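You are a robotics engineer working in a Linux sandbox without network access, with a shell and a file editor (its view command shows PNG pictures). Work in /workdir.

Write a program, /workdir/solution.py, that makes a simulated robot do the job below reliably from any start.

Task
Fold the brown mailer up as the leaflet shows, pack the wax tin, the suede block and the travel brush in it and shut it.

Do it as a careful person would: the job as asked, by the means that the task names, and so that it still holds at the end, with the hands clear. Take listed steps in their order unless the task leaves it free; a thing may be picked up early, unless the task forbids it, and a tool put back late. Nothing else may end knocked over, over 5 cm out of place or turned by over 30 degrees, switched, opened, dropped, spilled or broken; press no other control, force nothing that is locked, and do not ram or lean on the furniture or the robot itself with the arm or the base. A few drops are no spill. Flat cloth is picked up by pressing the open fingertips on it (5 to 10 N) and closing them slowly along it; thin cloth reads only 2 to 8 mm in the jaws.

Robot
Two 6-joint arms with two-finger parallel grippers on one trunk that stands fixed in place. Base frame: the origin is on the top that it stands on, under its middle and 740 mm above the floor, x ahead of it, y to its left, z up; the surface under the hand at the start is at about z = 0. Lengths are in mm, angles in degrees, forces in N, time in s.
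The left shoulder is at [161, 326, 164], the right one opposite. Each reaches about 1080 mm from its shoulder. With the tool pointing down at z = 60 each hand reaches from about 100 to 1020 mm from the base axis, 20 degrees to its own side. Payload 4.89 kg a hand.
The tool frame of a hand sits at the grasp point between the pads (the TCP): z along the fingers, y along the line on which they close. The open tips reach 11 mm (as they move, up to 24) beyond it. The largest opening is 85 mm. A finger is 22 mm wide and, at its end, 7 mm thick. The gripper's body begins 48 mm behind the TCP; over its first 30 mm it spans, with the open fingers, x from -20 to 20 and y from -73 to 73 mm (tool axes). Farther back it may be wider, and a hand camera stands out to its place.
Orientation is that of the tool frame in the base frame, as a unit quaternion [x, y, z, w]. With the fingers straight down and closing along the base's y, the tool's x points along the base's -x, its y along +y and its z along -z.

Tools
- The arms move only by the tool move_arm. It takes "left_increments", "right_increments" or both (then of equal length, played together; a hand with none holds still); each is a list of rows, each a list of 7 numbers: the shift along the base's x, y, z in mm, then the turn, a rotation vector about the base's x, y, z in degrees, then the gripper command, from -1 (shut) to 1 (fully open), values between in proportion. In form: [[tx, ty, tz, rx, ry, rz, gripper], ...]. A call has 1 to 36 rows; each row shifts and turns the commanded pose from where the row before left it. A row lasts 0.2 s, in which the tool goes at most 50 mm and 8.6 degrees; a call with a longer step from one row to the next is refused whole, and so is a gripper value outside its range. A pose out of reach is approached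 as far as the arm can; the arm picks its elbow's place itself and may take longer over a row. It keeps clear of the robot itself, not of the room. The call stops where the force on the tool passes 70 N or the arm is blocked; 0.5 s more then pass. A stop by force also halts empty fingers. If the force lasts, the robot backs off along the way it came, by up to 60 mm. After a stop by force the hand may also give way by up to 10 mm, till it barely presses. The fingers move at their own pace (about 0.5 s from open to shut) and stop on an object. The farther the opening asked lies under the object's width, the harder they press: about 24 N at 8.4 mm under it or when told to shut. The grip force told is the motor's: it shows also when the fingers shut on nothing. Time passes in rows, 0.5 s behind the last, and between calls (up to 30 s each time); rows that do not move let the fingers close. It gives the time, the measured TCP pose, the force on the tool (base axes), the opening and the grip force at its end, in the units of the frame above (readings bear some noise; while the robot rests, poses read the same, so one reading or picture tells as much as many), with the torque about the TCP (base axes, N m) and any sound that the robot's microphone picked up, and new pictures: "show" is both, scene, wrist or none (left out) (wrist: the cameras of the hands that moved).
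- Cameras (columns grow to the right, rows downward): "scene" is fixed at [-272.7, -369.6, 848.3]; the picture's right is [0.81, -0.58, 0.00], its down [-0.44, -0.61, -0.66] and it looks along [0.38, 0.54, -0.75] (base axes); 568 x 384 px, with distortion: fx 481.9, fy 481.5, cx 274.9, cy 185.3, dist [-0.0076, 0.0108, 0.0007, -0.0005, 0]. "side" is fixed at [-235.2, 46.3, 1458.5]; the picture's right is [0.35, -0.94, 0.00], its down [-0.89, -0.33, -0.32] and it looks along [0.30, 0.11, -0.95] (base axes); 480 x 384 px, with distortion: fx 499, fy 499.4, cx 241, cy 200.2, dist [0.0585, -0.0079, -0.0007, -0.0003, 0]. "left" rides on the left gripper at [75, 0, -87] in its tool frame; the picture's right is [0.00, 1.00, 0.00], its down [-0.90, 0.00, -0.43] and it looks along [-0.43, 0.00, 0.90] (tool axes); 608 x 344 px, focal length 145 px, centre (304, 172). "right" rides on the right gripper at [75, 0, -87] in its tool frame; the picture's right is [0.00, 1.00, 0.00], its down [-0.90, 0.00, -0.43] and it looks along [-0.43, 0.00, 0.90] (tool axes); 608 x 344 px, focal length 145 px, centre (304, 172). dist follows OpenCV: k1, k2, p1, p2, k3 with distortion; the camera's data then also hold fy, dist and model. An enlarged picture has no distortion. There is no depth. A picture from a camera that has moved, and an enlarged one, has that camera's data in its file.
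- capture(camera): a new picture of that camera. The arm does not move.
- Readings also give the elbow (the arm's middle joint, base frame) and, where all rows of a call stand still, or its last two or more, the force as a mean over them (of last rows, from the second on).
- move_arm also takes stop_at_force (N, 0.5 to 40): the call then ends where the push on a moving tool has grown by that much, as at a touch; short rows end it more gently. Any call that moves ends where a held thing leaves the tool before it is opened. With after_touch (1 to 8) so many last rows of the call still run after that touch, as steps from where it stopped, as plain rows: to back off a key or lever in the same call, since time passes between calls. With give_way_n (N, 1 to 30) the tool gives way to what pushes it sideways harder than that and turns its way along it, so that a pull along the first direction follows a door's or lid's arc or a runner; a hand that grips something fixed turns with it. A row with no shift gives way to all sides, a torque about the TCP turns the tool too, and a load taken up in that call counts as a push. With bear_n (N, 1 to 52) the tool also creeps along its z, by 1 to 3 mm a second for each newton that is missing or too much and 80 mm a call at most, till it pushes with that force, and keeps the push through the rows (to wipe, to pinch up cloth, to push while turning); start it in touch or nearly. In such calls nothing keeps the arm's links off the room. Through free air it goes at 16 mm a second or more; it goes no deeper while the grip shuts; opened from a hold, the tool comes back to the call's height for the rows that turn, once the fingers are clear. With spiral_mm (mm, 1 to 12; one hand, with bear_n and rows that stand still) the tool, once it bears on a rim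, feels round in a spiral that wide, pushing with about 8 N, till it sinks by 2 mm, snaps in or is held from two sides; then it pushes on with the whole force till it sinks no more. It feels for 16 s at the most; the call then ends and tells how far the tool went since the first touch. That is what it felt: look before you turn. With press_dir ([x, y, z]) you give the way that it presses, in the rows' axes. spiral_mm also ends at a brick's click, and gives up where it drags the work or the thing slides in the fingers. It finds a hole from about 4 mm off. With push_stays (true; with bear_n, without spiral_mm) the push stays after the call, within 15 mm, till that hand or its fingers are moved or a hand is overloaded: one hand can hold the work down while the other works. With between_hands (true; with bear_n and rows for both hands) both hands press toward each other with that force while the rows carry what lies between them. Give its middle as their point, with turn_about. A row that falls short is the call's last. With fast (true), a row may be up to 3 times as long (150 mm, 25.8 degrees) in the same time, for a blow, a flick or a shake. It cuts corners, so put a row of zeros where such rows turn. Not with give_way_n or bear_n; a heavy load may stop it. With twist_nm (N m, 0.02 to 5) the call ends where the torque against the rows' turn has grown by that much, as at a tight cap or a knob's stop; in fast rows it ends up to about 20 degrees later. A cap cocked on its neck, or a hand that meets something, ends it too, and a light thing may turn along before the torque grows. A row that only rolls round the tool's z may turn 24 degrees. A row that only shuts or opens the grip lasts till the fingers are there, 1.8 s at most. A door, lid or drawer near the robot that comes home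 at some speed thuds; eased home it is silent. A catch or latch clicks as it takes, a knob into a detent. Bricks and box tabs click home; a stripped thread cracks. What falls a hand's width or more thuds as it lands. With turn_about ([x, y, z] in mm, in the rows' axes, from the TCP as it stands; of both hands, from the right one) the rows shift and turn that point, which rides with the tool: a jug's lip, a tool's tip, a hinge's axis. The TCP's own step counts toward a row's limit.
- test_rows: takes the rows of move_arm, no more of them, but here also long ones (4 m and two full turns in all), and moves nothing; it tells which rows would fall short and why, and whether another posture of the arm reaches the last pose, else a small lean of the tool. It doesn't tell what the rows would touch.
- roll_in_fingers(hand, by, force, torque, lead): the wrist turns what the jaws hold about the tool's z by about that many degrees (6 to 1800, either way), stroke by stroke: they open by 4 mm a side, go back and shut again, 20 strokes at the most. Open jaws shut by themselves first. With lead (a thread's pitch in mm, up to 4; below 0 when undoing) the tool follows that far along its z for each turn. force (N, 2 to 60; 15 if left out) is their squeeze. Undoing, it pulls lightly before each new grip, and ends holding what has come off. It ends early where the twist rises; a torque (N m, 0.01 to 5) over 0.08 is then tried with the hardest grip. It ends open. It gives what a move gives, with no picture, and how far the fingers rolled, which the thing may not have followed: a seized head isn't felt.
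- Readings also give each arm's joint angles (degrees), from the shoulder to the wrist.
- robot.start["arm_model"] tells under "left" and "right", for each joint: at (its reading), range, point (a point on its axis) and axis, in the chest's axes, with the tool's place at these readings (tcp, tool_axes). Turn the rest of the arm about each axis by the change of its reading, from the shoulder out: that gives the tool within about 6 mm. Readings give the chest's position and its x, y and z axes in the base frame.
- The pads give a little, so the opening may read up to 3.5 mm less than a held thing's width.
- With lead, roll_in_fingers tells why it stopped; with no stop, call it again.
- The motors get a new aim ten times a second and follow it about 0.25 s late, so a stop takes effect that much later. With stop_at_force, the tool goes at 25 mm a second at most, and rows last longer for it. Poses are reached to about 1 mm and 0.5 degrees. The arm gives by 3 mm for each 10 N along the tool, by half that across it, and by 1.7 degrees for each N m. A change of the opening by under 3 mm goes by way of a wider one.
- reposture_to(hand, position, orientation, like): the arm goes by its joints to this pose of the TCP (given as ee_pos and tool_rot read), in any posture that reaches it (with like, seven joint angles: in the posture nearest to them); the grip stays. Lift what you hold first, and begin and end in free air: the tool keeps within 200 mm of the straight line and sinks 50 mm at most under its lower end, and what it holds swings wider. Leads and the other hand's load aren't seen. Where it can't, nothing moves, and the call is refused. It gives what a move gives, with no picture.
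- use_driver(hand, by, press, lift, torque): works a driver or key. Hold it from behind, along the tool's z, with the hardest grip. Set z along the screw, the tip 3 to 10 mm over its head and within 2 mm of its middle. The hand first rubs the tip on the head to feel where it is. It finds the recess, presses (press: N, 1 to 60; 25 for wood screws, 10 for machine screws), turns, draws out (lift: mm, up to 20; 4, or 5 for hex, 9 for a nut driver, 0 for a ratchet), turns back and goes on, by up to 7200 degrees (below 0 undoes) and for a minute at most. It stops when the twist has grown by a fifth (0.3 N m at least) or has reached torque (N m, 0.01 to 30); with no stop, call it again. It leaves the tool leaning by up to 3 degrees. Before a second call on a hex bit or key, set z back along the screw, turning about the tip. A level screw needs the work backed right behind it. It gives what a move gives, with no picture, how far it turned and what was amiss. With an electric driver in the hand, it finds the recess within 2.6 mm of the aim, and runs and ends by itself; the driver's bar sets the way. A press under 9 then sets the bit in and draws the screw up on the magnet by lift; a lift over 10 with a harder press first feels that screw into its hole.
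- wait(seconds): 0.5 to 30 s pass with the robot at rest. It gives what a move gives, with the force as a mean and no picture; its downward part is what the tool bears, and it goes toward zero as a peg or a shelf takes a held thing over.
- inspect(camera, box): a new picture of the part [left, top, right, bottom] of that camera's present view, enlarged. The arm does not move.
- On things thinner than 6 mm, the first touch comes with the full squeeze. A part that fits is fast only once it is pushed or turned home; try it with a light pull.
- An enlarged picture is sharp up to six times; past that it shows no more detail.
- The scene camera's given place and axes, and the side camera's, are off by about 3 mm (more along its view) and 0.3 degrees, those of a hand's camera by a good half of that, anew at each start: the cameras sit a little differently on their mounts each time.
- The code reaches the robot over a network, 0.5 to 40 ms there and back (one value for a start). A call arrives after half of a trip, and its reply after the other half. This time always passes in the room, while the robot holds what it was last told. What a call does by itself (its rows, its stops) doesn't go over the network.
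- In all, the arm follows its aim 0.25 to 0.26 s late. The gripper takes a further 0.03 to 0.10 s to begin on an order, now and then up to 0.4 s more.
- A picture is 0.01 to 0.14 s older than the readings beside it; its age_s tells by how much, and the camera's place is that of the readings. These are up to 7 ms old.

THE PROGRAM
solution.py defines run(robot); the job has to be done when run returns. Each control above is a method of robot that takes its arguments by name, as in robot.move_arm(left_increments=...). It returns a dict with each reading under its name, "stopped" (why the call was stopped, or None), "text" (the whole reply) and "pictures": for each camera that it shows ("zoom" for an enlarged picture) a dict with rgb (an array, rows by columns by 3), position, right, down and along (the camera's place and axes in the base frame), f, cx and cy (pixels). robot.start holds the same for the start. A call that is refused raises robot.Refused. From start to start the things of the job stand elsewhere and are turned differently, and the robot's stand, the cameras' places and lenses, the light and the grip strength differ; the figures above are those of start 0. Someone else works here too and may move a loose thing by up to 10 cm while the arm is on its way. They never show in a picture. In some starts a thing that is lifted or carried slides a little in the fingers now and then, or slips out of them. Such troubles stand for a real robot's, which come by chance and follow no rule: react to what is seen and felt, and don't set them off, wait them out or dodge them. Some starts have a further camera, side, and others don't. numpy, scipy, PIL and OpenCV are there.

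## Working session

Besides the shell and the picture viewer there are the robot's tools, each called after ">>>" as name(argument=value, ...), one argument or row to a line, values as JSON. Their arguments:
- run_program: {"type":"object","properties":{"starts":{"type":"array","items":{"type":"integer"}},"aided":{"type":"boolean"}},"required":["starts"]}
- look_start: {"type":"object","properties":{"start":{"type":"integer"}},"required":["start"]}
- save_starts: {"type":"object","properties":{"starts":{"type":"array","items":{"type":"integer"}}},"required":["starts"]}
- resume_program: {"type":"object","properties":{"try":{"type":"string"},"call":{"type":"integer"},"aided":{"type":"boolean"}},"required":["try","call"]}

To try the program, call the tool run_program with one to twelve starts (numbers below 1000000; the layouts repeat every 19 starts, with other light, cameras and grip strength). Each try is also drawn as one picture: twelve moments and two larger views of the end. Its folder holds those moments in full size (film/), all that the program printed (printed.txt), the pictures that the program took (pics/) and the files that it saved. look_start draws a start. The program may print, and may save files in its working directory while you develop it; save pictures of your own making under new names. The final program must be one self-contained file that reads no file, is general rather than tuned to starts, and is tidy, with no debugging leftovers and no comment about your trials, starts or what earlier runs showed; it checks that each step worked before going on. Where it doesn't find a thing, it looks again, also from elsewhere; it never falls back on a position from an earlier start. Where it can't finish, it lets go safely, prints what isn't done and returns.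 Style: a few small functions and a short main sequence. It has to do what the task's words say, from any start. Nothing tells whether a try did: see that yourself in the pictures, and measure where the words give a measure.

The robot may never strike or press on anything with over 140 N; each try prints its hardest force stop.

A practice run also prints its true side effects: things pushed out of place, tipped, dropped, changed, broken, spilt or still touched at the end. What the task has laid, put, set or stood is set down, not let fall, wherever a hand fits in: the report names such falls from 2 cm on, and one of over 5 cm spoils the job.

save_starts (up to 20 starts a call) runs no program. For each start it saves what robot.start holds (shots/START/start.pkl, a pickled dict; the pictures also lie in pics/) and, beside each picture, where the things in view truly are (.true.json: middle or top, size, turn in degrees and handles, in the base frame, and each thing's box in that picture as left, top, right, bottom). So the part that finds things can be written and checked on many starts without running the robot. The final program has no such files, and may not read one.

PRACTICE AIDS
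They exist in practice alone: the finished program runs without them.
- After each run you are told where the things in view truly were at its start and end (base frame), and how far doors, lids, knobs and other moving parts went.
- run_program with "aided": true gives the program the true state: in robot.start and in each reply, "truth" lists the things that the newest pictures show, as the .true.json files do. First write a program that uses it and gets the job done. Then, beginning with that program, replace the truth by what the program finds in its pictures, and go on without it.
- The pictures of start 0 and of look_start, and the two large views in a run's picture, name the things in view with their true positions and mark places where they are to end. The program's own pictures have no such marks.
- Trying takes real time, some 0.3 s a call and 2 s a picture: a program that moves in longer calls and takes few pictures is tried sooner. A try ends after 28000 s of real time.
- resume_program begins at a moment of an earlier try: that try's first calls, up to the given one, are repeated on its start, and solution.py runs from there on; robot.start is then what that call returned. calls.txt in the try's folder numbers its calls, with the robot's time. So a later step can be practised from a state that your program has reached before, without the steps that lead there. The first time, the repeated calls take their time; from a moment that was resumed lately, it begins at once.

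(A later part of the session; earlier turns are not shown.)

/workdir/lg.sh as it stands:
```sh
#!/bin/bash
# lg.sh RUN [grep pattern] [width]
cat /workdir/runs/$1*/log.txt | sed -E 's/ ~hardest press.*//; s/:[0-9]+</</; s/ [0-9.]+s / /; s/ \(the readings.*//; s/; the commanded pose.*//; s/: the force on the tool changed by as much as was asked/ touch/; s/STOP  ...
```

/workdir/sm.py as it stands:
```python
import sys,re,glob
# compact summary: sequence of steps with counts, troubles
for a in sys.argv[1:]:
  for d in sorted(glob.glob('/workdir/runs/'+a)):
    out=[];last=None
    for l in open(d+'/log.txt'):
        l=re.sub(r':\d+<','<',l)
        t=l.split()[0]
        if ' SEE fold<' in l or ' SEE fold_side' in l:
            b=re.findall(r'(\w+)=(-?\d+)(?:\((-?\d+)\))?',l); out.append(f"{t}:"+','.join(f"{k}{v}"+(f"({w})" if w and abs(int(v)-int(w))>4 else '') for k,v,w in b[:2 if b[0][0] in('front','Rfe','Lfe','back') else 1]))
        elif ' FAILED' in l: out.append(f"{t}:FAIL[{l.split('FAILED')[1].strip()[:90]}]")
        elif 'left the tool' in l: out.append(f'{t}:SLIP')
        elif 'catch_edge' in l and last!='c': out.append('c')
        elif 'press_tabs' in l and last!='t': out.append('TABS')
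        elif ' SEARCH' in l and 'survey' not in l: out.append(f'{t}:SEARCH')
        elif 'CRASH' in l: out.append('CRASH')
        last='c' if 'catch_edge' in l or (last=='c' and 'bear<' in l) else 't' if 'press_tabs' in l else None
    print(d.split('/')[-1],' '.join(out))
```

```bash
cd /workdir; python3 sm.py '042*' | cut -c1-520; echo; ./lg.sh 042_start141 '.' 190 | awk '$1>235' | head -120
```

```text
042_start131 c 133:back80,lid-36 c 166:front90,Lfe-12 204:Rfe90,Rbe90 238:Lfe90,Lbe90 258:front89,back83 c 296:Rw89 c 336:Lw90 452:back88,lid-15 475:back87,lid-11 494:back89,lid38 515:tuck63 545:lid85 564:lid90
042_start141 c 168:back77,lid-31 c c 209:front87,tuck40(30) 247:Lbe-12(-4) 282:Lfe90(95),Lbe90 302:front89,back80 c 346:Rw49 346:Rw49 382:Rw50 382:Rw49 419:Rw50 419:Rw50
042_start142 c 159:back80,lid-36 c 193:front89,Lfe-12 231:Rfe90(95),Rbe90 264:Lfe90,Lbe90 285:front89,back82 c 325:Rw90 c 364:Lw89 403:FAIL[pick<transfer out of reach] 416:FAIL[pick<transfer stopped in row 21 (left hand): the arm was blocked (arm near the robot's bod] 429:FAIL[pick<transfer stopped in row 24 (left hand): the arm was blocked (arm near the robot's bod] 440:FAIL[pick<transfer stopped in row 14 (left hand): the arm was blocked (arm near the robot's bod] 449:FAIL[pick<transfer out of reach] 467:FAIL[pic
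042_start149 25:SLIP 39:SEARCH 80:SLIP 96:FAIL[pick<transfer out of reach] 142:SEARCH c c c c 387:back80,lid-38 412:front87,Lfe-10 451:Rfe90(96),Rbe90 486:Lfe90(96),Lbe90 506:front87,back81 c 549:Rw91 c 592:Lw90 751:back86,lid-11 774:back86,lid-9 793:back87,lid41 813:tuck65 843:lid85 863:lid84
042_start158 c 125:back81,lid-37 c 159:front89,Lfe-13 198:Rfe90,Rbe90 232:Lfe90,Lbe90 252:front88,back82 c 293:Rw88 c 333:Lw89 496:back88,lid-14 519:back87,lid-12 538:back89,lid40 558:tuck64 588:lid95(89) 613:lid90
042_start159 c 208:back80,lid-44 c 242:front89,Lfe-13 281:Rfe90(95),Rbe90 315:Lfe90,Lbe90 336:front89,back82 c 377:Rw89 c 418:Lw98 527:back84,lid-7 550:back84,lid-5 568:back89,lid36 589:tuck60 619:lid89 639:lid89
042_start162 c 128:back80,lid-36 c 161:front89,Lfe-12 199:Rfe90(95),Rbe90 233:Lfe90,Lbe98(89) 253:front88,back82 c 287:SLIP 293:Rw88 c 335:Lw88 481:back86,lid-10 505:back85,lid-6 523:back88,lid38 544:tuck65 573:lid92 598:lid90
042_start163 c c 202:back81,lid-36 227:front87,Lfe-11 238:FAIL[sweep_ear<fold_ear stopped in row 7 (left hand): the force on the tool passed its limit at] 289:Lfe90,Lbe90 309:front85,back81 c c 360:front89(70),Rfe90(22) 360:front89(70),Rfe90(22) c c c c c 428:FAIL[lift_flap<lift_side the right inner flap would not lift] c c c c c 493:FAIL[lift_flap<lift_side the right inner flap would not lift]
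042_start165 c 194:back80,lid-41 c 228:front88,Lfe-14 266:Rfe90,Rbe90 300:Lfe90(95),Lbe90 320:front89,back83 c 359:Rw89 c 400:Lw88 515:back86,lid-12 538:back85,lid-10 556:back89,lid38 577:tuck63 606:lid82 626:lid81
042_start167 c c 137:FAIL[catch_edge<lift_flap stopped in row 4 (left hand): the force on the tool passed its limit ] c c 318:back81,lid-34 342:front85,Lfe-8 381:front84(69),Lfe-15(-7) 417:Lfe90,Lbe90 438:front86,back85 c 479:Rw95 c 519:Lw87 704:back85,lid-7 728:back85,lid-6 746:back87,lid41 767:tuck62 796:lid84 816:lid90

238   c114 sweep_ear<fold_ear lF[-1 -2 22] R[60 26 18]
240   c115 sweep_ear<fold_ear lF[0 -1 20] R[114 12 85]
240 SEE fold_ear<fold_ears p116 [236 -22 -86] 182/184 err[-0.1  0.4 -0.2] back=68(66) Lbe=-12(-4)
242   c118 hold_floor<fold_ears L[-47 -3 86] e[-5. -0.4 1.1] R[114 12 85]
245   c119 hold_floor<fold_ears R[60 -1 85]
246   c120 press<hold_floor R[44 -1 9]
247   c121 press<hold_floor R[41 0 4] e[-0.9 -0.2 8.1] rF[5 -3 27]
247 SEE fold<fold_tray p122 [236 -22 -86] 155/156 err[0.5 0.9 0.1] Lbe=-12(-4) Rfe=90(95) Rbe=90(88)
252   c124 sweep_ear<fold_ear L[-116 -88 12] rF[3 -2 26]
260   c125 sweep_ear<fold_ear L[-115 -12 86] rF[3 1 25]
260 SEE fold_ear<fold_ears p126 [238 -21 -88] 250/268 err[-0.   0.1  0.1] front=77(77) Lbe=-12(-4)
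264   c128 sweep_ear<fold_ear L[-116 82 12] rF[2 0 25]
272   c129 sweep_ear<fold_ear L[-60 27 20] rF[2 0 26]
274   c130 sweep_ear<fold_ear L[-115 12 84] rF[2 0 26]
274 SEE fold_ear<fold_ears p131 [238 -21 -87] 186/197 err[-0.3  0.6  0.3] back=67(65)
276   c133 hold_floor<fold_ears L[-114 11 84] R[45 -2 83]
279   c134 hold_floor<fold_ears L[-59 0 85]
280   c135 press<hold_floor L[-43 -2 6] e[-0.7 -1.6 -2.6]
281   c136 press<hold_floor L[-42 1 4] e[-0. 0.7 8.1] lF[-3 -6 18]
282   c137 bear<press L[-42 1 4] e[-0. 0.8 10.3] lF[-4 -7 23]
282 SEE fold<fold_tray p138 [238 -22 -88] 174/184 err[0.5 0.7 0.1] Lfe=90(95) Lbe=90(89)
289   c140 right_walls<fold lF[-2 -4 22] R[55 -81 89] e[-2.8 -0.9 -0.8]
296   c141 right_walls<fold lF[-1 -4 22] R[27 106 144] e[-3.1 0.5 -0.6]
302   c142 right_walls<fold lF[-3 -3 22] R[158 79 214]
302 SEE fold<fold_tray p143 [238 -22 -88] 236/241 err[-0.4  0.  -0.2] front=89(89) back=80(80) lid=-32(-31)
305   c145 lift_side<fold_side L[-42 2 87] e[1.4 2. 2.1] R[158 80 214]
308   c146 lift_side<fold_side L[125 -7 88] e[2.6 1.1 2.9] R[227 21 82] e[-2.5 -0.8 -3.1]
309   c147 press<lift_side L[126 -8 12] e[4. 0.4 3.1]
310   c148 press<lift_side L[119 -8 4] e[-3.1 0.2 9.9] lF[-1 -4 21]
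311   c149 bear<press L[119 -8 4] e[-3. 0.3 13.6] lF[-3 -6 30]
312   c150 lift_flap<lift_side lF[-3 -5 30] R[226 21 45] e[-3.5 -1.4 -2.1]
312 SEE lift_flap<lift_side p151 [238 -22 -87] 54/54 err[ 0.1 -0.4  0.3] Ri=-0(0)
314   c153 catch_edge<lift_flap lF[-3 -6 31] R[227 25 4] e[-2.3 -1.9 -1.1]
315   c154 catch_edge<lift_flap lF[-4 -6 30] R[229 28 1]
316   c155 catch_edge<lift_flap lF[-4 -6 30] R[224 25 1] e[3.7 3. 0.3] rF[12 5 1]
320   c156 catch_edge<lift_flap lF[-3 -5 30] R[192 23 53] rF[2 0 2]
321   c157 lift_flap<lift_side lF[-4 -5 30] R[232 24 46] e[3. 2.4 -1.3]
321 SEE lift_flap<lift_side p158 [237 -23 -87] 41/42 err[ 1.2 -1.3  0.5] Ri=23(21)
324   c160 roll_side<fold_side lF[-3 -5 29] R[230 27 87] e[-2.2 -1. 2.1]
325   c161 hold_floor<roll_side L[120 -9 84] R[230 27 87] e[-2.5 -0.9 1.8]
327   c162 hold_floor<roll_side L[-63 -3 85] e[-3.3 -2.6 -0.1]
328   c163 press<hold_floor L[-45 -3 10] e[-3.4 -3.5 1.4]
330   c164 press<hold_floor L[-42 3 4] e[-0.4 2.5 8.2] lF[-4 -7 27]
331   c165 roll_side<fold_side lF[-4 -7 26] R[226 25 8] e[-2.5 -2.8 2.1]
337   c166 roll_side<fold_side lF[-6 -1 25] R[82 27 28] e[-1.5 -2.4 3.9] rF[7 -5 9] o6.6
338   c167 roll_side<fold_side lF[-6 0 25] R[82 28 17] e[-1.5 -1. 6.3] rF[6 -1 14] o6.6
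339   c168 push_till_click<roll_side lF[-6 -1 26] R[82 28 16] e[-1.3 -1.1 9.9] rF[7 -2 26] o6.8
340   c169 push_till_click<roll_side lF[-7 -1 25] R[82 28 15] e[-1.7 -1.4 11.9] rF[11 2 33] o6.8
341   c170 push_till_click<roll_side lF[-6 0 24] R[82 27 14] e[-1.5 -2. 13.6] rF[12 -4 45] o6.8
342   c171 push_till_click<roll_side lF[-7 -1 25] R[82 27 13] e[-1.6 -2.3 15.4] rF[9 1 51] o6.8
342   c172 push_till_click<roll_side lF[-6 0 24] R[82 26 13] e[-1.4 -2.9 17.5] rF[10 -5 55] o6.8
346   c173 roll_side<fold_side lF[-5 0 25] R[126 -2 132] e[-4.5 -2.3 1.6] o20.4
346 SEE fold_side<fold p174 [243 -21 -86] 207/234 err[-0.9 -0.2 -0.1] Rw=49(51) Rr=85(36) Ri=86(70)
346 SEE fold<fold_tray p176 [243 -21 -86] 211/242 err[-0.9 -0.1 -0.1] Rw=49(51) Rr=85 Ri=94(70)
349   c178 let_go<fold lF[-5 0 25] R[127 -10 131] e[-4.6 -1.9 1.4] o20.4
350   c179 let_go<fold L[-51 0 38] e[-0.3 4.3 -1.6]
352   c180 let_go<fold L[-49 -1 129] e[1.7 3.3 -1.3]
358   c181 overview<look_over L[-172 92 214] e[3. 2.8 -1.4] R[140 67 217] e[-4.1 -0.8 1.9]
358 SEE look_over<fold p182 [243 -21 -86] 444/500 err[ 0.  -0.2 -0.2] Rw=49(51) Rr=48 Ri=93(70)
360   c184 roll_side<fold_side R[229 24 87] e[-3.4 -3.6 1.7]
361   c185 hold_floor<roll_side L[-173 92 214] e[3.1 2.9 -1.2] R[229 24 87] e[-3.3 -3.6 1.8]
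364   c186 hold_floor<roll_side L[-59 3 85] e[1.4 2.9 -0.3]
364   c187 press<hold_floor L[-40 2 9] e[2.1 2.4 0.8]
366   c188 press<hold_floor L[-42 2 4] e[-0.1 1.9 7.9] lF[1 -4 23]
367   c189 roll_side<fold_side lF[0 -3 24] R[224 27 7] e[-3.9 -0.9 0.8]
373   c190 roll_side<fold_side lF[-5 0 25] R[80 26 30] e[-2.9 -3.3 5.7] rF[3 -6 9] o6.9
374   c191 roll_side<fold_side lF[-5 0 26] R[80 28 18] e[-3. -1.3 7.3] rF[7 -1 15] o6.9
375   c192 push_till_click<roll_side lF[-5 0 24] R[80 27 16] e[-2.9 -1.7 10. ] rF[9 4 21] o6.9
376   c193 push_till_click<roll_side lF[-5 0 24] R[80 27 15] e[-2.9 -2.3 11.8] rF[8 -2 38] o7.2
377   c194 push_till_click<roll_side lF[-6 -1 26] R[80 26 14] e[-3. -3. 13.4] rF[4 3 41] o7.2
378   c195 push_till_click<roll_side lF[-7 -1 26] R[80 26 13] e[-3. -3.4 15.4] rF[5 -1 48] o7.2
378   c196 push_till_click<roll_side lF[-4 0 23] R[80 26 13] e[-3. -3.4 17.7] rF[4 -3 55] o7.2
382   c197 roll_side<fold_side lF[-4 0 24] R[126 1 129] e[-4.5 1.2 -1.3] o19.6
382 SEE fold_side<fold p198 [245 -18 -85] 206/230 err[-0.9 -0.5 -0.4] Rw=50(51) Rr=85 Ri=82(70)
382 SEE fold<fold_tray p200 [245 -18 -85] 207/231 err[-1.  -0.4 -0.4] Rw=49(51) Rr=85 Ri=91(70)
385   c202 let_go<fold lF[-4 0 24] R[129 -5 129] e[-4.4 1.2 -1.1] o19.6
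386   c203 let_go<fold L[-51 1 36] e[-1.3 2.1 -3.2]
388   c204 let_go<fold L[-53 3 126] e[-3.4 4.6 -4.4]
394   c205 overview<look_over L[-171 93 212] e[-0.9 1.2 -3.1] R[142 62 218] e[-6.3 0.8 3. ]
394 SEE look_over<fold p206 [244 -19 -85] 455/510 err[ 0.2 -0.5 -0.4] Rw=50(51) Rr=48 Ri=93(70)
396   c208 roll_side<fold_side R[225 28 91] e[-6.6 -0.2 5.6]
397   c209 hold_floor<roll_side L[-172 93 212] e[-0.8 1.3 -2.8] R[226 28 91] e[-6.4 -0.2 5.7]
400   c210 hold_floor<roll_side L[-62 1 83] e[-1.8 1.1 -2.2]
401   c211 press<hold_floor L[-43 -1 5] e[-0.9 -1.2 -2.7]
402   c212 press<hold_floor L[-42 2 4] e[0.4 1.6 8. ] lF[-3 -3 19]
403   c213 bear<press L[-42 2 4] e[0.4 1.7 9.8] lF[-1 -7 24]
404   c214 roll_side<fold_side lF[-2 -6 24] R[224 28 9] e[-4.1 0.4 3.1]
410   c215 roll_side<fold_side lF[-7 -2 25] R[81 27 29] e[-2. -1.6 4.9] rF[9 -7 9] o6.1
411   c216 roll_side<fold_side lF[-7 -1 25] R[81 28 18] e[-1.9 -0.6 7. ] rF[7 1 14] o6.7
412   c217 push_till_click<roll_side lF[-7 0 25] R[81 28 16] e[-2.2 -1. 9.7] rF[9 2 21] o6.7
413   c218 push_till_click<roll_side lF[-6 0 22] R[81 28 15] e[-2. -1.5 11.8] rF[10 -4 34] o6.7
414   c219 push_till_click<roll_side lF[-7 -2 26] R[81 27 14] e[-2.2 -1.8 13.5] rF[7 2 42] o6.7
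414   c220 push_till_click<roll_side lF[-7 -1 25] R[81 26 13] e[-2. -2.6 15.4] rF[7 1 43] o6.7
415   c221 push_till_click<roll_side lF[-8 -1 26] R[81 26 13] e[-2.1 -2.5 17.6] rF[7 -4 45] o6.7
416   c222 push_till_click<roll_side lF[-5 -1 24] R[81 27 13] e[-2.3 -2.2 20.2] rF[11 -10 51] o6.7
419   c223 roll_side<fold_side lF[-6 -1 24] R[127 -1 130] e[-3.1 -1.2 0.1] o20.5
419 SEE fold_side<fold p224 [248 -16 -83] 211/227 err[-0.8 -0.2 -0.1] Rw=50(52) Rr=79 Ri=90(70)
419 SEE fold<fold_tray p226 [248 -16 -83] 213/236 err[-1.1  0.1  0. ] Rw=50(52) Rr=84 Ri=93(70)
422   c228 let_go<fold lF[-5 0 24] R[129 -9 129] e[-3.1 -1.3 -0.6] o20.5
423   c229 let_go<fold L[-51 0 37]
424   c230 let_go<fold L[-50 0 132] e[0.4 2.2 2.3]
431   c231 overview<look_over L[-166 95 218] e[-0.2 2.3 2.8] R[147 56 217] e[-4.3 1.6 2.4]
431 SEE look_over<fold p232 [247 -17 -83] 456/511 err[-0.4 -0.4 -0.2] Rw=50(51) Rr=51 Ri=93(70)
432   c234 let_go<run L[-167 95 218] e[-0.2 2.2 2.8]
433   c235 let_go<run R[147 57 217] e[-4.3 1.6 2.4]
433 END cpu 39
```

```bash
cd /workdir && for r in 131 162 158 159 165 167 149 142; do echo $r; ./lg.sh 042_start$r 'roll_side|push_till' 150 | grep -E 'o[0-9]\.[0-9]|click' ; done; ls runs/042_start141/pics | sed -n '60,90p' | tr '\n' ' '
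```

```text
131
291   c146 roll_side<fold_side lF[-1 -2 20] R[82 28 25] rF[0 -5 4] o6.7
292   c147 roll_side<fold_side lF[-2 -1 19] R[82 29 15] e[-0.8 -0.1 4.4] rF[0 0 14] o6.7
293   c148 push_till_click<roll_side lF[-2 -1 19] R[82 29 14] e[-0.8 -0.3 7.9] rF[1 0 25] o6.7 ~heard: click
331   c174 roll_side<fold_side L[-83 29 26] lF[1 -3 4] o6.3 rF[1 -2 25]
332   c175 roll_side<fold_side L[-83 29 16] e[0.6 -0.1 4.6] lF[0 -1 14] o6.3 rF[1 -2 25]
333   c176 push_till_click<roll_side L[-83 29 14] e[0.6 -0.4 8.2] lF[-1 -4 23] o6.3 rF[1 -3 25] ~heard: click
162
286   c146 roll_side<fold_side lF[2 -1 20] R[82 28 26] rF[-6 -5 6] o6.2
287   c147 roll_side<fold_side lF[0 0 3] R[82 29 22] e[-1. 0. 10.9] o6.2 STOP row 3 (right hand): the held thing left the tool
288   c148 roll_side<fold_side L[-43 1 3] e[-0.5 1.1 7.6] lF[-7 1 25] R[83 29 16] e[-0.6 0.3 5.3] rF[-4 4 15] o6.2
289   c149 push_till_click<roll_side lF[-5 1 23] R[83 29 14] e[-0.5 0.3 8.2] rF[1 1 28] o6.7
290   c150 push_till_click<roll_side lF[-5 1 26] R[83 29 14] e[-0.5 -0. 10.6] rF[1 0 34] o6.6 ~heard: click
329   c175 roll_side<fold_side L[-83 28 27] lF[-1 -2 6] o6.3 rF[2 -2 23]
330   c176 roll_side<fold_side L[-83 29 16] e[-0.1 -0.1 5.3] lF[-2 -2 13] o6.9 rF[2 -3 22]
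331   c177 push_till_click<roll_side L[-84 29 14] e[-0.3 -0.3 8.3] lF[-4 0 24] o6.9 rF[2 -2 22] ~heard: click
158
285   c146 roll_side<fold_side lF[-2 -4 22] R[83 29 27] rF[-1 -4 4] o6.5
287   c147 roll_side<fold_side lF[-3 -3 21] R[84 29 16] e[0.9 0.1 5. ] rF[-3 -5 14] o6.5
288   c148 push_till_click<roll_side lF[-2 -3 22] R[84 29 14] e[1.2 0.1 8. ] rF[-2 -4 23] o6.5
288   c149 push_till_click<roll_side lF[-2 -3 22] R[84 29 13] e[1.2 -0.3 10.4] rF[-2 -2 32] o6.5
289   c150 push_till_click<roll_side lF[-2 -4 22] R[84 29 13] e[1. -0.1 12.4] rF[-5 -2 40] o6.5 ~heard: click
327   c174 roll_side<fold_side L[-83 25 25] e[0.6 -3.8 1.4] lF[-4 -4 5] o6.5 rF[4 1 25]
328   c175 roll_side<fold_side L[-83 26 15] e[0.6 -2.8 4.2] lF[-5 -2 15] o6.7 rF[4 0 24]
329   c176 push_till_click<roll_side L[-83 26 14] e[0.4 -2.7 8.1] lF[-3 -8 27] o6.7 rF[4 1 25]
330   c177 push_till_click<roll_side L[-83 26 14] e[0.5 -2.8 10.6] lF[-2 -6 32] o6.7 rF[3 0 25] ~heard: click
159
370   c171 roll_side<fold_side lF[-2 -2 24] R[82 29 26] rF[-4 -5 7] o6.1
371   c172 roll_side<fold_side lF[2 -2 24] R[82 29 16] e[-0.9 0.3 5. ] rF[1 -2 13] o6.1
372   c173 push_till_click<roll_side lF[2 -2 24] R[82 29 14] e[-0.8 0. 8. ] rF[0 0 25] o6.1
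372   c174 push_till_click<roll_side lF[2 -2 23] R[82 29 13] e[-0.9 -0.3 10.4] rF[0 -4 30] o6.1
373   c175 push_till_click<roll_side lF[2 -2 24] R[82 29 13] e[-0.8 -0.5 12.8] rF[-1 -4 39] o6.7 ~heard: click
411   c200 roll_side<fold_side L[-84 27 29] e[-0.7 -2.1 5.2] lF[-2 -4 11] o6.5 rF[2 -1 25]
412   c201 roll_side<fold_side L[-84 28 17] e[-0.9 -0.7 6.3] lF[-3 -1 14] o6.5 rF[2 -2 24]
414   c202 push_till_click<roll_side L[-84 28 14] e[-1. -1.4 8.1] lF[-4 -1 21] o6.9 rF[1 0 25]
414   c203 push_till_click<roll_side L[-84 28 14] e[-0.8 -1.5 10.6] lF[-3 -2 32] o6.9 rF[3 0 25] ~heard: click
165
354   c171 roll_side<fold_side lF[-3 -3 24] R[83 28 26] rF[-2 -4 5] o6.2
355   c172 roll_side<fold_side lF[-3 -3 25] R[83 29 16] e[-0.1 -0.4 5. ] rF[-3 -1 14] o6.2
356   c173 push_till_click<roll_side lF[-3 -2 25] R[83 28 14] e[-0.1 -0.6 7.8] rF[-2 -2 24] o6.2 ~heard: click
394   c199 roll_side<fold_side L[-82 28 26] lF[4 -2 5] o6.5 rF[2 -3 25]
395   c200 roll_side<fold_side L[-83 28 16] e[0.5 -0.8 5.2] lF[4 -1 13] o6.5 rF[2 -1 25]
396   c201 push_till_click<roll_side L[-83 28 14] e[0.7 -0.9 7.8] lF[1 -4 25] o6.5 rF[2 -1 25] ~heard: click
167
471   c238 roll_side<fold_side lF[-5 0 19] R[83 28 26] rF[-2 -5 5] o6.4
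472   c239 roll_side<fold_side lF[-5 -1 20] R[83 28 17] e[-0. -0.5 6.1] rF[3 -2 12] o7.0
473   c240 push_till_click<roll_side lF[-5 -1 20] R[83 28 14] e[-0. -0.9 8. ] rF[4 -2 19] o7.2
474   c241 push_till_click<roll_side lF[-5 -1 20] R[83 28 13] e[-0.1 -1.1 10.5] rF[3 -4 26] o6.5
475   c242 push_till_click<roll_side lF[-5 -2 20] R[83 28 13] e[0.1 -1.3 12.7] rF[1 -4 40] o6.5
476   c243 push_till_click<roll_side lF[-4 0 20] R[83 27 12] e[0.1 -1.7 14.2] rF[2 1 45] o6.5 ~heard: click
513   c267 roll_side<fold_side L[-82 27 27] e[1.5 -1.7 2.7] lF[-3 -5 8] o6.3 rF[4 -1 23]
514   c268 roll_side<fold_side L[-82 29 16] e[1.6 -0.4 4.7] lF[-3 -1 16] o6.7 rF[3 -2 23]
515   c269 push_till_click<roll_side L[-82 28 14] e[1.7 -1. 7.8] lF[-7 -3 29] o6.5 rF[4 -2 22] ~heard: click
149
540   c276 roll_side<fold_side lF[-3 1 23] R[84 28 27] rF[-2 -2 5] o6.2
541   c277 roll_side<fold_side lF[-3 1 22] R[85 28 17] e[1.3 -0.7 5.5] rF[2 -1 15] o6.2
543   c278 push_till_click<roll_side lF[-3 0 22] R[84 28 14] e[1.1 -1. 8.1] rF[1 0 28] o6.2
544   c279 push_till_click<roll_side lF[-3 1 22] R[84 28 14] e[1. -1.2 10.7] rF[5 -3 33] o6.2
544   c280 push_till_click<roll_side lF[-3 0 23] R[84 28 13] e[1. -1.2 12.8] rF[4 -2 39] o6.2
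545   c281 push_till_click<roll_side lF[-3 0 21] R[84 28 13] e[1. -1.3 14.9] rF[4 -8 49] o6.2 ~heard: click
582   c306 roll_side<fold_side L[-84 29 29] e[-0.8 0.4 4.5] lF[-10 -3 12] o7.8 rF[5 5 19]
584   c307 roll_side<fold_side L[-85 30 16] e[-1.3 0.6 4.8] lF[-8 -1 12] o7.6 rF[5 4 18]
585   c308 push_till_click<roll_side L[-84 30 16] e[-1.1 0.5 9.8] lF[-11 -1 32] o7.6 rF[7 4 18]
586   c309 push_till_click<roll_side L[-84 30 16] e[-1.1 0.5 12.8] lF[-14 -3 44] o7.6 rF[6 3 19]
586   c310 push_till_click<roll_side L[-84 30 16] e[-1. 0.5 15.2] lF[-13 -1 49] o7.6 rF[6 4 18]
587   c311 push_till_click<roll_side L[-84 29 15] e[-0.9 0.4 16.9] lF[-12 -1 52] o8.4 rF[6 4 19]
588   c312 push_till_click<roll_side L[-84 29 12] e[-0.7 -0.2 16.9] lF[-9 -2 55] o8.4 rF[6 3 19] ~heard: click
142
317   c156 roll_side<fold_side lF[-1 -2 26] R[81 27 27] e[-1.9 -2.2 3.4] rF[0 -6 7] o6.2
318   c157 roll_side<fold_side lF[0 -2 26] R[81 28 16] e[-1.8 -1. 5.5] rF[1 -1 11] o6.4
319   c158 push_till_click<roll_side lF[-2 -1 27] R[82 28 14] e[-1.7 -1.1 8. ] rF[1 -3 20] o6.4
320   c159 push_till_click<roll_side lF[-1 -1 26] R[81 28 13] e[-1.8 -1.3 10.5] rF[5 -3 32] o6.4
321   c160 push_till_click<roll_side lF[-3 -2 26] R[81 28 13] e[-1.8 -1.5 12.5] rF[2 -3 42] o6.4
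322   c161 push_till_click<roll_side lF[-1 -1 26] R[81 27 13] e[-1.8 -1.8 14.6] rF[2 -2 44] o6.4 ~heard: click
358   c185 roll_side<fold_side L[-83 27 27] e[0.1 -2.5 3.2] lF[-5 -5 7] o6.2 rF[4 -2 23]
359   c186 roll_side<fold_side L[-83 28 17] e[0.2 -1.1 5.9] lF[-8 -2 16] o6.2 rF[4 -1 23]
360   c187 push_till_click<roll_side L[-83 28 14] e[0.2 -1.4 8.1] lF[-6 1 20] o6.7 rF[5 -2 24] ~heard: click
112_right.png 119_left.json 119_left.png 120_right.json 120_right.png 126_left.json 126_left.png 127_right.json 127_right.png 135_left.json 135_left.png 136_right.json 136_right.png 141_left.json 141_left.png 142_right.json 142_right.png 148_left.json 148_left.png 149_right.json 149_right.png 153_left.json 153_left.png 154_right.json 154_right.png 159_left.json 159_left.png 160_right.json 160_right.png 166_left.json 166_left.png 
```

```bash
cd /workdir && ./lg.sh 042_start163 '.' 200 | awk '$1>200 && $1<365'
```

```text
201   c110 fold_back_wall<fold lF[0 0 32] R[120 -1 189]
202   c111 fold_back_wall<fold L[-2 -23 21]
202 SEE fold<fold_tray p112 [239 -16 -91] 190/233 err[-1.6 -1.  -0.3] back=81(79) lid=-36(-34) tuck=36 Lbe=-16(-7) Rbe=-11(-7)
204   c114 fold_front_wall<fold L[-30 21 20]
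205   c115 press<fold_front_wall L[-29 28 9]
207   c116 press<fold_front_wall L[-31 29 2] e[-0.8 0.6 10.3] lF[-3 -3 30]
208   c117 bear<press L[-31 29 2] e[-0.8 0.6 12.8] lF[1 -3 36]
211   c118 fold_front_wall<fold lF[1 -3 35] R[60 -110 90]
212   c119 lift_flap<fold_front_wall lF[1 -2 36] R[56 -127 46]
212 SEE lift_flap<fold_front_wall p120 [240 -17 -91] 210/213 err[-0.7 -0.4 -0.1] front=47(48)
216   c122 fold_front_wall<fold lF[1 -3 35] R[65 -28 34]
224   c123 fold_front_wall<fold lF[-1 -1 35] R[66 -21 25] rF[-1 -1 5]
226   c124 fold_front_wall<fold lF[0 -2 36] R[63 -94 89] e[-2.7 1.1 -1.1]
227   c125 fold_front_wall<fold L[-48 15 85] e[-3.1 0.3 -0.2]
227 SEE fold<fold_tray p126 [238 -15 -91] 273/320 err[-0.3 -1.5 -0.3] front=87(87) Lfe=-11(-12) Rfe=-8(-12)
229   c128 hold_floor<sweep_ear L[-47 18 86] e[-3. 0.5 0.9] R[65 -91 89] e[-2.9 1.2 -1.4]
232   c129 hold_floor<sweep_ear L[-61 0 84]
233   c130 press<hold_floor L[-45 1 8]
234   c131 press<hold_floor L[-42 0 4] e[-0.2 -0.4 7.9] lF[-5 -3 23]
236   c132 sweep_ear<fold_ear lF[-5 -3 23] R[115 -89 10]
238   c133 sweep_ear<fold_ear lF[-1 0 3] R[108 -30 18] e[-5.7 -17.5 -67.5] STOP row 7 (left hand): the force on the tool passed its limit at 70 N
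238 FAILED sweep_ear<fold_ear stopped in row 7 (left hand): the force on the tool passed its limit at 70 N
240   c134 let_go<fold R[116 -36 61]
240   c135 let_go<fold R[116 -39 130] e[1. -4.1 -0.4]
242   c136 let_go<fold L[-53 0 47]
243   c137 let_go<fold L[-52 3 129]
249   c138 overview<look_over L[-177 78 214] R[144 83 216]
249 SEE look_over<fold p139 [246 -15 -85] 334/417 err[ 0.2 -1.9  0.1] Rfe=90(30) Rbe=90(-7)
251   c141 hold_floor<sweep_ear L[-168 87 215] R[152 61 216]
254   c142 hold_floor<sweep_ear R[59 0 84]
255   c143 press<hold_floor R[42 1 8]
256   c144 press<hold_floor R[42 -1 4] e[-0.2 -0.7 8.2] rF[1 -6 20]
257   c145 bear<press R[42 -1 4] e[-0.2 -0.6 9.9] rF[0 -8 26]
260   c146 sweep_ear<fold_ear L[-115 -88 10] rF[0 -6 26]
267   c147 sweep_ear<fold_ear L[-115 -14 84] rF[1 -4 25]
267 SEE fold_ear<fold_ears p148 [247 -14 -85] 135/142 err[-0.1 -0.8 -0.3] front=75(76) Rfe=90(30) Rbe=90(-7)
272   c150 sweep_ear<fold_ear L[-117 81 14] rF[2 -3 26]
280   c151 sweep_ear<fold_ear L[-59 28 17] rF[0 -3 26]
282   c152 sweep_ear<fold_ear L[-115 12 82] e[-1.9 -0.6 -2.9] rF[1 -3 26]
282 SEE fold_ear<fold_ears p153 [248 -14 -85] 158/159 err[ 0.1 -0.9 -0.3] back=68(68) Rfe=90(30) Rbe=90(-7)
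284   c155 hold_floor<fold_ears L[-115 12 82] e[-1.6 -0.6 -3. ] R[42 -4 86]
287   c156 hold_floor<fold_ears L[-59 1 84]
288   c157 press<hold_floor L[-42 1 8]
289   c158 press<hold_floor L[-42 -1 4] e[0.4 -0.6 8. ] lF[-4 -5 25]
289 SEE fold<fold_tray p159 [249 -14 -86] 148/151 err[-0.2  0.5 -0.7] Lfe=90(94) Lbe=90(89) Rfe=90(30) Rbe=90(-7)
296   c161 right_walls<fold lF[-4 -3 25] R[57 -81 89]
303   c162 right_walls<fold lF[-2 -3 26] R[31 103 146]
309   c163 right_walls<fold lF[-3 -1 25] R[160 80 216]
309 SEE fold<fold_tray p164 [249 -14 -86] 174/237 err[-0.6  0.5 -0.3] front=85(88) back=81(80) lid=-34(-33) Rfe=90(30)
311   c166 lift_side<fold_side L[-43 -5 83] e[-1.4 -2.6 -2.1] R[159 80 216]
314   c167 lift_side<fold_side L[122 -9 85] R[229 21 86]
315   c168 press<lift_side L[124 -9 7]
316   c169 press<lift_side L[122 -9 4] e[-0.4 -1.1 9.9] lF[-4 -7 24]
317   c170 bear<press L[122 -9 4] e[-0.4 -1. 12.6] lF[-3 -4 29]
318   c171 lift_flap<lift_side lF[-2 -5 28] R[228 21 45]
318 SEE lift_flap<lift_side p172 [245 -18 -87] 36/39 err[ 2.1 -1.  -0.3] front=89(81) Rfe=90(22) Rbe=90(-7) Ri=1(0)
320   c174 catch_edge<lift_flap lF[-3 -5 29] R[229 27 4]
321   c175 catch_edge<lift_flap lF[-3 -5 28] R[229 27 1]
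322   c176 catch_edge<lift_flap lF[-3 -4 28] R[222 23 2] rF[4 2 -1]
326   c177 catch_edge<lift_flap lF[-4 -4 28] R[189 21 54]
326   c178 lift_flap<lift_side lF[-3 -4 28] R[229 21 48]
326 SEE lift_flap<lift_side p179 [243 -17 -87] 38/40 err[ 1.8 -2.1 -0.1] front=89(81) Rfe=90(22) Rbe=90(-7) Ri=2(1)
328   c181 catch_edge<lift_flap lF[-3 -5 29] R[228 27 7]
330   c182 catch_edge<lift_flap lF[-4 -4 29] R[231 28 1]
331   c183 catch_edge<lift_flap lF[-3 -4 29] R[222 24 1] e[2.4 1.7 0.7] rF[3 2 3]
334   c184 catch_edge<lift_flap lF[-3 -4 28] R[191 23 53] rF[3 0 3]
335   c185 lift_flap<lift_side lF[-3 -5 28] R[231 23 46]
335 SEE lift_flap<lift_side p186 [243 -18 -87] 30/33 err[ 2.2 -2.  -0.1] front=89(81) Rfe=90(22) Rbe=90(-7) Ri=19(19)
339   c188 roll_side<fold_side lF[-4 -5 29] R[233 28 86]
340   c189 hold_floor<roll_side L[117 -1 86] R[233 28 86]
342   c190 hold_floor<roll_side L[-61 0 87]
342   c191 press<hold_floor L[-43 1 9]
344   c192 press<hold_floor L[-42 0 4] e[0.2 -0.2 7.9] lF[-2 -2 25]
345   c193 roll_side<fold_side lF[-2 -3 24] R[228 27 7]
351   c194 roll_side<fold_side lF[-2 -2 25] R[84 29 26] o4.4
352   c195 roll_side<fold_side lF[-3 -1 25] R[84 29 12] o4.4
353   c196 push_till_click<roll_side lF[-2 -1 24] R[84 29 9] rF[0 1 3] o4.4
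354   c197 push_till_click<roll_side lF[-2 -1 24] R[84 29 8] e[0.5 0. 5.5] rF[1 -1 12] o4.4
355   c198 push_till_click<roll_side lF[-2 -2 25] R[84 29 8] e[0.5 -0.1 7.9] rF[2 -1 20] o4.4
355   c199 push_till_click<roll_side lF[-2 -2 23] R[84 29 8] e[0.4 -0.1 10.3] rF[2 -2 26] o4.4
356   c200 push_till_click<roll_side lF[-2 -3 24] R[84 29 8] e[0.5 -0.2 12.8] rF[0 1 31] o4.4
357   c201 push_till_click<roll_side lF[-2 -2 25] R[84 29 8] e[0.4 -0.2 15.2] rF[3 -2 41] o4.4
360   c202 roll_side<fold_side lF[-1 -2 24] R[131 0 132] o20.6
360 SEE fold_side<fold p203 [246 -14 -88] 93/109 err[-1.3  0.1 -0.8] front=89(70) Rfe=90(22) Rw=2 Rr=62 Ri=95(65)
360 SEE fold<fold_tray p205 [246 -14 -88] 120/134 err[-1.4  0.3 -0.7] front=89(70) Rfe=90(22) Rw=-5 Rr=70 Ri=-4(65)
363   c207 let_go<fold lF[-1 -1 24] R[135 -1 132] o20.6
```

```bash
cd /workdir && ./lg.sh 042_start142 '.' 330 | awk '$1>388' | grep -v let_go | cut -c1-300 | head -50; cat vis/t5.py
```

```text
392   c203 stand_by<pick R[235 72 283] e[-2.4 -2. 3. ]
398   c204 pick<transfer L[-342 -63 68]
398 LOOK relocate<pick p205 suede block [159.  333.5 166. ] sc[1.14, 1.26] err[-1.  -1.5  0. ] z8
403   c206 pick<transfer L[-354 -57 172] e[-0.2 0. 103.1] ~left hand out of reach, approached as far as the arm can: row 12 (row 12: the arm would meet the robot's body; short by 23.0 mm and 0.0 degrees)
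403 FAILED pick<transfer out of reach
410   c209 stand_by<transfer L[-260 111 281]
416   c210 pick<transfer L[-352 -63 91] e[-1.6 0.9 24.1] STOP row 21 (left hand): the arm was blocked (arm near the robot's body)
416 FAILED pick<transfer stopped in row 21 (left hand): the arm was blocked (arm near the robot's body)
423   c214 stand_by<transfer L[-259 112 280]
429   c215 pick<transfer L[-352 -62 105] e[-1.9 1.3 38.2] STOP row 24 (left hand): the arm was blocked (arm near the robot's body)
429 FAILED pick<transfer stopped in row 24 (left hand): the arm was blocked (arm near the robot's body)
436   c218 stand_by<transfer L[-260 111 281]
440   c219 pick<transfer L[-354 -56 188] e[0.1 0.7 119.3] STOP row 14 (left hand): the arm was blocked (arm near the robot's body)
440 FAILED pick<transfer stopped in row 14 (left hand): the arm was blocked (arm near the robot's body)
445   c222 stand_by<transfer L[-262 110 280]
449   c223 pick<transfer L[-356 -36 190] e[1.2 16.8 121.5] ~left hand out of reach, approached as far as the arm can: row 8 (row 8: the arm would meet the robot's body; short by 3.0 mm and 1.0 degrees)
449 FAILED pick<transfer out of reach
454   c226 stand_by<transfer L[-262 111 279]
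464   c227 pick<transfer L[-334 -23 300]
467   c228 pick<transfer L[-357 -53 185] e[-0.4 0.2 116. ] ~left hand out of reach, approached as far as the arm can: row 13 (row 13: the arm would meet the robot's body; short by 39.0 mm and 0.0 degrees)
467 FAILED pick<transfer out of reach
476   c231 stand_by<transfer L[-282 68 280]
479   c232 stand_by<transfer L[-261 111 280]
484   c233 pick<transfer L[-366 -50 240] e[-11.5 15.2 174.1] ~left hand out of reach, approached as far as the arm can: row 12 (row 12: the arm would meet the robot's body; short by 8.0 mm and 7.0 degrees)
484 FAILED pick<transfer out of reach
489   c236 stand_by<transfer L[-260 111 280]
498   c237 pick<transfer L[-355 -65 239] e[-0.9 0.5 174.4] STOP row 32 (left hand): the arm was blocked (arm near the robot's body)
498 FAILED pick<transfer stopped in row 32 (left hand): the arm was blocked (arm near the robot's body)
506   c240 stand_by<transfer L[-262 111 279]
516   c241 pick<transfer L[-337 -21 299]
519   c242 pick<transfer L[-363 -58 300] e[1.1 0.9 233.3] ~left hand out of reach, approached as far as the arm can: row 11 (row 11: joint 6 at its end (1 is at the shoulder); short by 2.0 mm and 4.0 degrees)
519 FAILED pick<transfer out of reach
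528   c245 stand_by<transfer L[-283 69 281]
531   c246 stand_by<transfer L[-260 111 281]
533 END cpu 50
from common import *
it=ITEMS['suede block']; NO=balls(((2000,0,0),(2000,0,10),1))
def why(hand,way,obs=NO):
    near,middle,far,j=arm_shape(hand,way); whole=np.vstack([near,middle,far])
    v=dict(j=2*j,s=gap(near,far)-45,m=gap(whole,MAST),t=(far[:,2]-far[:,3]).min()+10); return ' '.join(f'{k}{x:.0f}' for k,x in v.items())
for lean in(42,-42,50,-50):
  for g in grasps(it,vec(158.5,333.5,165.5),lean,[False,True]):
    r=grasp_room(g,NO)
    if r>-5: print(lean,g.width,g.way.turn.apply([0,0,-1]).round(2),'cam',g.way.turn.apply([1,0,0]).round(2),round(r),why(-1,g.way),'|',why(-1,above(g.way,50)))
```

```bash
cd /workdir && ls runs | grep -E '_start(9|28|47|66|85|104|123|142|161)$'; ./lg.sh 038_start104 'pick|LOOK|lower|set_down|FAIL' 220 | grep -n -B2 -A8 'suede' | head -50; cat loc/layouts.json | head -c 1500
```

```text
035_start9
036_start9
037_start104
038_start104
040_start142
042_start142
23-412   c225 stand_by<pick R[234 96 280]
24-418   c226 pick<transfer L[-334 -73 68]
25:418 LOOK relocate<pick p227 suede block [160.  334.5 163. ] sc[1.24, 1.33] err[ 0.  -0.5 -3. ] z8
26-419   c228 pick<transfer L[-349 -77 40] o53.4
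27-423   c229 pick<transfer L[-353 -80 61] o27.0
28-427   c230 set_down<transfer L[-259 19 90] o27.0
29-428   c231 lower<set_down L[-257 19 87] o27.0
30-432   c232 lower<set_down L[-257 19 11] e[0.5 -0.7 8.9] o27.0 STOP row 19 (left hand) touch
31-434   c233 set_down<transfer L[-256 19 85] o34.1
32-434 SEE set_down<transfer p234 [243 -17 -89] 227/255 err[ 1.   0.3 -0. ]
33:434 LOOK relocate<set_down p234 suede block [257.6 238.2  44.5] sc[1.03, 1.16] err[-1.4 -0.8 -0.5] z8
34-441   c236 pick<transfer L[-256 17 66] e[-1.9 -1.2 2.4]
35:441 LOOK relocate<pick p237 suede block [258.6 238.2  44.5] sc[1.17, 1.38] err[-0.4 -0.8 -0.5] z8
36-442   c238 pick<transfer L[-254 19 41]
37-445   c239 pick<transfer L[-257 17 57] e[-1.6 -1.1 3.8] o58.1
38-452   c240 set_down<transfer L[15 31 86] o58.1
39-453   c241 lower<set_down L[17 29 86] e[0.7 -1.5 2.6] o58.1
40-457   c242 lower<set_down L[16 30 6] e[-0. -1. 7.7] o58.1 STOP row 19 (left hand) touch
41-460   c243 set_down<transfer L[18 30 84] o64.6
42-460 SEE set_down<transfer p244 [242 -19 -89] 380/398 err[ 0.4 -0.4 -0. ]
43:460 LOOK relocate<set_down p244 suede block [272.6 -34.7  91.5] sc[1.0, 1.18] err[0.6 0.3 0.5] z10
44-465   c246 stand_by<pick L[-268 100 281]
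45-471   c247 pick<transfer R[263 -73 71]
46-471 LOOK relocate<pick p248 travel brush [ 170.  -292.5   60. ] sc[0.69, 0.8] err[-2.   0.5 -3. ] z11
47-472   c249 pick<transfer R[269 -75 41] e[-1.7 -1.8 1.8] o54.4
48-476   c250 pick<transfer R[275 -73 57] o28.1
49-484   c251 set_down<transfer R[226 40 78] o28.1
50-486   c252 set_down<transfer R[223 58 87] o28.1
51-486   c253 lower<set_down R[221 57 86] o28.1
{"0": {"box": [52, 166, -126], "leaf": [517, 552, -87], "tin": [133, -148, -144], "block": [291, 280, -93], "brush": [379, -31, 124]}, "1": {"box": [132, 63, -86], "leaf": [493, 354, -77], "tin": [81, -286, -180], "block": [24, 269, 140], "brush": [289, -278, 122]}, "2": {"box": [178, -49, -85], "leaf": null, "tin": [40, -263, -80], "block": [199, 252, -19], "brush": [308, -275, 135]}, "3": {"box": [203, 14, -86], "leaf": [514, 441, -81], "tin": [69, -250, -54], "block": [81, 182, 167], "brush": [217, -138, 168]}, "4": {"box": [142, 94, -98], "leaf": [487, 505, -84], "tin": [285, -159, -108], "block": [294, 257, -54], "brush": [129, -193, 142]}, "5": {"box": [108, 169, -99], "leaf": [477, 597, -73], "tin": [139, -119, 87], "block": [280, 325, 92], "brush": [302, -36, -74]}, "6": {"box": [163, -5, -83], "leaf": [452, 511, -88], "tin": [376, -193, -117], "block": [61, 273, -143], "brush": [38, -258, -72]}, "7": {"box": [145, 49, -99], "leaf": [500, 378, -103], "tin": [158, -215, 175], "block": [83, 279, 0], "brush": [4, -167, 9]}, "8": {"box": [98, -184, -65], "leaf": [521, 217, -77], "tin": [194, -340, -7], "block": [241, 96, 160], "brush": [357, -335, 175]}, "9": {"box": [154, -21, -60], "leaf": [487, 422, -104], "tin": [171, -174, 70], "block": [160, 335, -14], "brush": [172, -293, 63]}, "10": {"box": [200, 42, -90], "leaf": [475, 472, -90], "tin": [120, -162, -101],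 "block": [181, 374, 127], "brush": [28, -180, -127]}, "11": {"box": [222, -91, 87], "leaf": null, "tin": [122
```

```bash
cd /workdir && ./lg.sh 040_start142 'pick|LOOK|FAIL' 300 | grep -A7 -B2 'suede' | head -30 | cut -c1-280; ./lg.sh 037_start104 'pick|LOOK|FAIL' 300 | grep -A4 -B2 'suede' | head -12 | cut -c1-280;  cd vis; sed -i 's/for lean in(42,-42,50,-50)/for lean in(20,-20,32,-32,42,-42,50,-50,58,-58)/; s/if r>-5/if r>-12/' t5.py; python3 t5.py; cat dry.py
```

```text
428   c235 stand_by<pick R[241 72 280]
433   c236 pick<transfer L[-341 -59 67]
433 LOOK relocate<pick p237 suede block [158.5 333.5 165.5] sc[0.87, 1.0] err[-1.5 -1.5 -0.5] z8
434   c238 pick<transfer L[-348 -60 50] e[2.2 -1.2 5.7] ~left hand out of reach, approached as far as the arm can: row 1 (row 1: the arm would meet the robot's body; short by 6.0 mm and 1.0 degrees)
434 FAILED pick<transfer out of reach
445   c242 pick<transfer L[-350 -59 84] e[0.1 1.5 16.9] ~left hand out of reach, approached as far as the arm can: row 28 (row 28: the arm would meet the robot's body; short by 17.0 mm and 0.0 degrees)
445 FAILED pick<transfer out of reach
452   c246 pick<transfer L[-352 -53 174] e[1.3 -1.3 105. ] ~left hand out of reach, approached as far as the arm can: row 15 (row 15: the arm would meet the robot's body; short by 24.0 mm and 0.0 degrees)
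452 FAILED pick<transfer out of reach
458   c249 pick<transfer L[-354 -52 191] e[2.7 -1.5 122. ] ~left hand out of reach, approached as far as the arm can: row 4 (row 4: the arm would meet the robot's body; short by 1.0 mm and 5.0 degrees)
-32 27 [ 0.5 -0.1  0.8] cam [ 0.8 -0.2 -0.5] -1 j20 s17 m187 t55 | j20 s2 m190 t105
42 27 [ 0.7 -0.2  0.7] cam [-0.7  0.2  0.7] -9 j105 s-9 m190 t63 | j133 s-2 m190 t113
-42 27 [ 0.7 -0.2  0.7] cam [ 0.7 -0.2 -0.7] 12 j12 s39 m190 t32 | j12 s22 m190 t82
50 27 [ 0.7 -0.2  0.6] cam [-0.6  0.2  0.8] 13 j133 s13 m189 t52 | j155 s17 m189 t102
-50 27 [ 0.7 -0.2  0.6] cam [ 0.6 -0.2 -0.8] 8 j8 s55 m189 t13 | j8 s35 m189 t63
58 27 [ 0.8 -0.2  0.5] cam [-0.5  0.1  0.8] 15 j159 s34 m189 t40 | j176 s36 m189 t90
-58 27 [ 0.8 -0.2  0.5] cam [ 0.5 -0.1 -0.8] -7 j4 s67 m189 t-7 | j4 s47 m189 t43
# kinematic dry run with perfect sight: clearances along every row
from common import *
import common,inspect,collections
NO=balls(((2000,0,0),(2000,0,10),1))
TUNED='fold_front_wall hold_floor sweep_ear right_walls lift_side roll_side catch_edge grip_side fold_wing swing_lid back_up crease_tuck tuck_in shut_lid square_up'.split()
class Fake:
    Refused=KeyError
    def __init__(s,k):
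        s.L=LAY[str(k)]; st=pickle.load(open(f'/workdir/shots/{k}/start.pkl','rb')); s.start=st; s.P={h:[np.array(st[n+'_ee_pos']),Rotation.from_quat(st[n+'_tool_rot']),85.] for h,n in HANDS.items()}
        s.worst={}; s.why={}; s.t=0; s.held={-1:0,1:0}; s.leaf=NO; s.calls=0; s.zs=[]
        if s.L['leaf'] or s.L['box'][2]<0:
            l=s.L['leaf'] or {2:(455,335,-79),13:(465,385,-86),17:(470,350,-90)}[k]; s.l=l
            s.leaf=np.array([(*placed(np.array([[u,-96+z*.45]]),*l)[0],z,4) for u in range(-210,211,30) for z in range(5,266,26)])
        else: s.l=None
    def move_arm(s,**kw):
        fs=[f.function for f in inspect.stack(0)]; fn=next(f for f in fs[1:] if f not in('move','go','press','bear','rise','push_till_click','stand_by','<dictcomp>'))+('.sb' if 'stand_by' in fs else ''); s.calls+=1
        n=len(next(v for k,v in kw.items() if 'incr' in k)); assert n<=36
        for i in range(n):
            for h,nm in HANDS.items():
                if nm+'_increments' in kw:
                    r=np.array(kw[nm+'_increments'][i]); assert np.linalg.norm(r[:3])<=50 and np.linalg.norm(r[3:6])<=8.6; p=s.P[h]; s.P[h]=[p[0]+r[:3],spin(*r[3:6])*p[1],(r[6]+1)*42.5]
            s.t+=.2
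            if fn=='set_down' and max(s.P[h][2] for h,nm in HANDS.items() if nm+'_increments' in kw)<1: h=1 if 'right_increments' in kw else -1; s.zs.append(s.P[h][0][2]-24)
            if not CHECK or fn.split('.')[0] in CHECK:
                W={h:Way(p[0]+p[1].apply([0,0,tip_reach(p[2])]),p[1]) for h,p in s.P.items()}; S={h:arm_shape(h,w) for h,w in W.items()}; B={h:np.vstack(S[h][:3]) for h in S}
                v={'arms':gap(B[1],B[-1])}
                for h,nm in HANDS.items():
                    if nm+'_increments' in kw: v.update({nm[0]+'joint':2*S[h][3],nm[0]+'self':gap(S[h][0],S[h][2])-45,nm[0]+'mast':gap(B[h],MAST),nm[0]+'leaf':gap(S[h][2],s.leaf)})
                for k,x in v.items():
                    if x<s.worst.get((fn,k),99) and not(k=='arms' and fn in TUNED): s.worst[fn,k]=x; s.why[fn,k]=f"({'+'.join(a[0] for a in kw if 'incr' in a)} c{s.calls} {i}/{n} L{W[-1].tip.round().astype(int)} R{W[1].tip.round().astype(int)})" if k=='arms' else ''
        s.t+=.5; r={'stopped':None,'text':'click','time':s.t}
        for h,nm in HANDS.items():
            p=s.P[h]; tipz=(p[0]+p[1].apply([0,0,tip_reach(p[2])]))[2]
            o=26. if fn in('pick','set_down','lower') and p[2]<1 else 2. if fn in('grab_flap','drag','grab_flap.sb','close_on','fold_back_wall','turn_blank','pull_taut') and p[2]<1 else p[2]
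            r.update({nm+'_finger_force':20*(o>p[2]),nm+'_ee_pos':p[0],nm+'_tool_rot':p[1].as_quat(),nm+'_opening':o,nm+'_ft_force':[0,0,max(0,3*(3-tipz))]})
        return r
CHECK=None if len(sys.argv)<3 else sys.argv[2].split(',')
class Perfect(Eyes):
    recognised=True
    def __init__(s,arms): s.arms=arms; s.items={}; s.shunned=[]
    def picture(s,h): return None
    def survey(s):
        R=s.arms.robot; s.overview(VIEWS[0]); s.shape=flat(*R.L['box']); s.follow(); s.items={n:vec(*R.L[k]) for n,k in zip(ITEMS,('tin','block','brush'))}; s.items['wax tin'][2]=0
        k=R.k; edge={11:320,14:320,15:320,16:275}.get(k,675); T=s.table=Table.__new__(Table); Area.__init__(T,(-200,-800),(760,800),5); T.edge=edge
        T.top=(T.xy[...,0]<edge)&(T.xy[...,1]<{8:550,11:600,16:555}.get(k,690))&(T.xy[...,1]>-700); T.tall=T.marked([placed(oblong(420,193),*R.l)] if R.l else [])>0; T.bare=T.top&~T.tall&(T.distance(pan_axis(1))>70)&(T.distance(pan_axis(-1))>70)
        rim=T.xy[T.tall&(T.clearance(~T.tall)<40)][::60]; s.arms.standing=T.standing=[(*xy, z, 15) for xy in rim for z in (20, 75, 130, 185, 240)]
    def follow(s,angles=(),pictures=None):
        if inspect.stack(0)[1].function=='lift_flap':
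            s.flip=not getattr(s,'flip',False)
            if s.flip and s.shape[next(iter(angles))]<12: return s.shape
            s.flip=False
        s.shape.update(angles); s.arms.set_frame(*s.pose()); return s.shape
    def close_look(s,name,p,near,reach=0,base=0):
        if base>0: return None
        if inspect.stack(0)[2].function=='pick': s.g=inspect.stack(0)[2].frame.f_locals['grasp']; return s.items[name]
        yaw=s.items[name][2]+bearing(s.arms.measured(s.g.hand)[1].apply([0,1,0]))-bearing(s.g.way.turn.apply([0,1,0]))
        s.out.append(f"{name.split()[1]}{s.g.lean}/{grasp_room(s.g,s.obstacles(name)):.0f}"+('' if np.linalg.norm(near[:2]-s.pose()[:2])<60 else f">{near[0]:.0f},{near[1]:.0f}")); return vec(*near[:2],0 if name=='wax tin' else yaw)
def one(k):
    R=Fake(k); R.k=k; Perfect.out=[]; common.Eyes=Perfect; t=time.time(); common.print=lambda *a:Perfect.out.append('' if 'folded' in a[0] else str(a)); run(R)
    return f"{k} z{np.histogram(R.zs,[0,35,60,90,100,140,400])[0]} t{R.t:.0f} c{time.time()-t:.0f} "+' '.join(Perfect.out)+' ! '+' '.join(f'{f}:{w}={v:.0f}{R.why[f,w]}' for (f,w),v in R.worst.items() if v<0)
if __name__=='__main__':
    from multiprocessing import Pool
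    for o in Pool(2).imap(one,range(19) if sys.argv[1]=='all' else map(int,sys.argv[1].split(','))): print(o)
```

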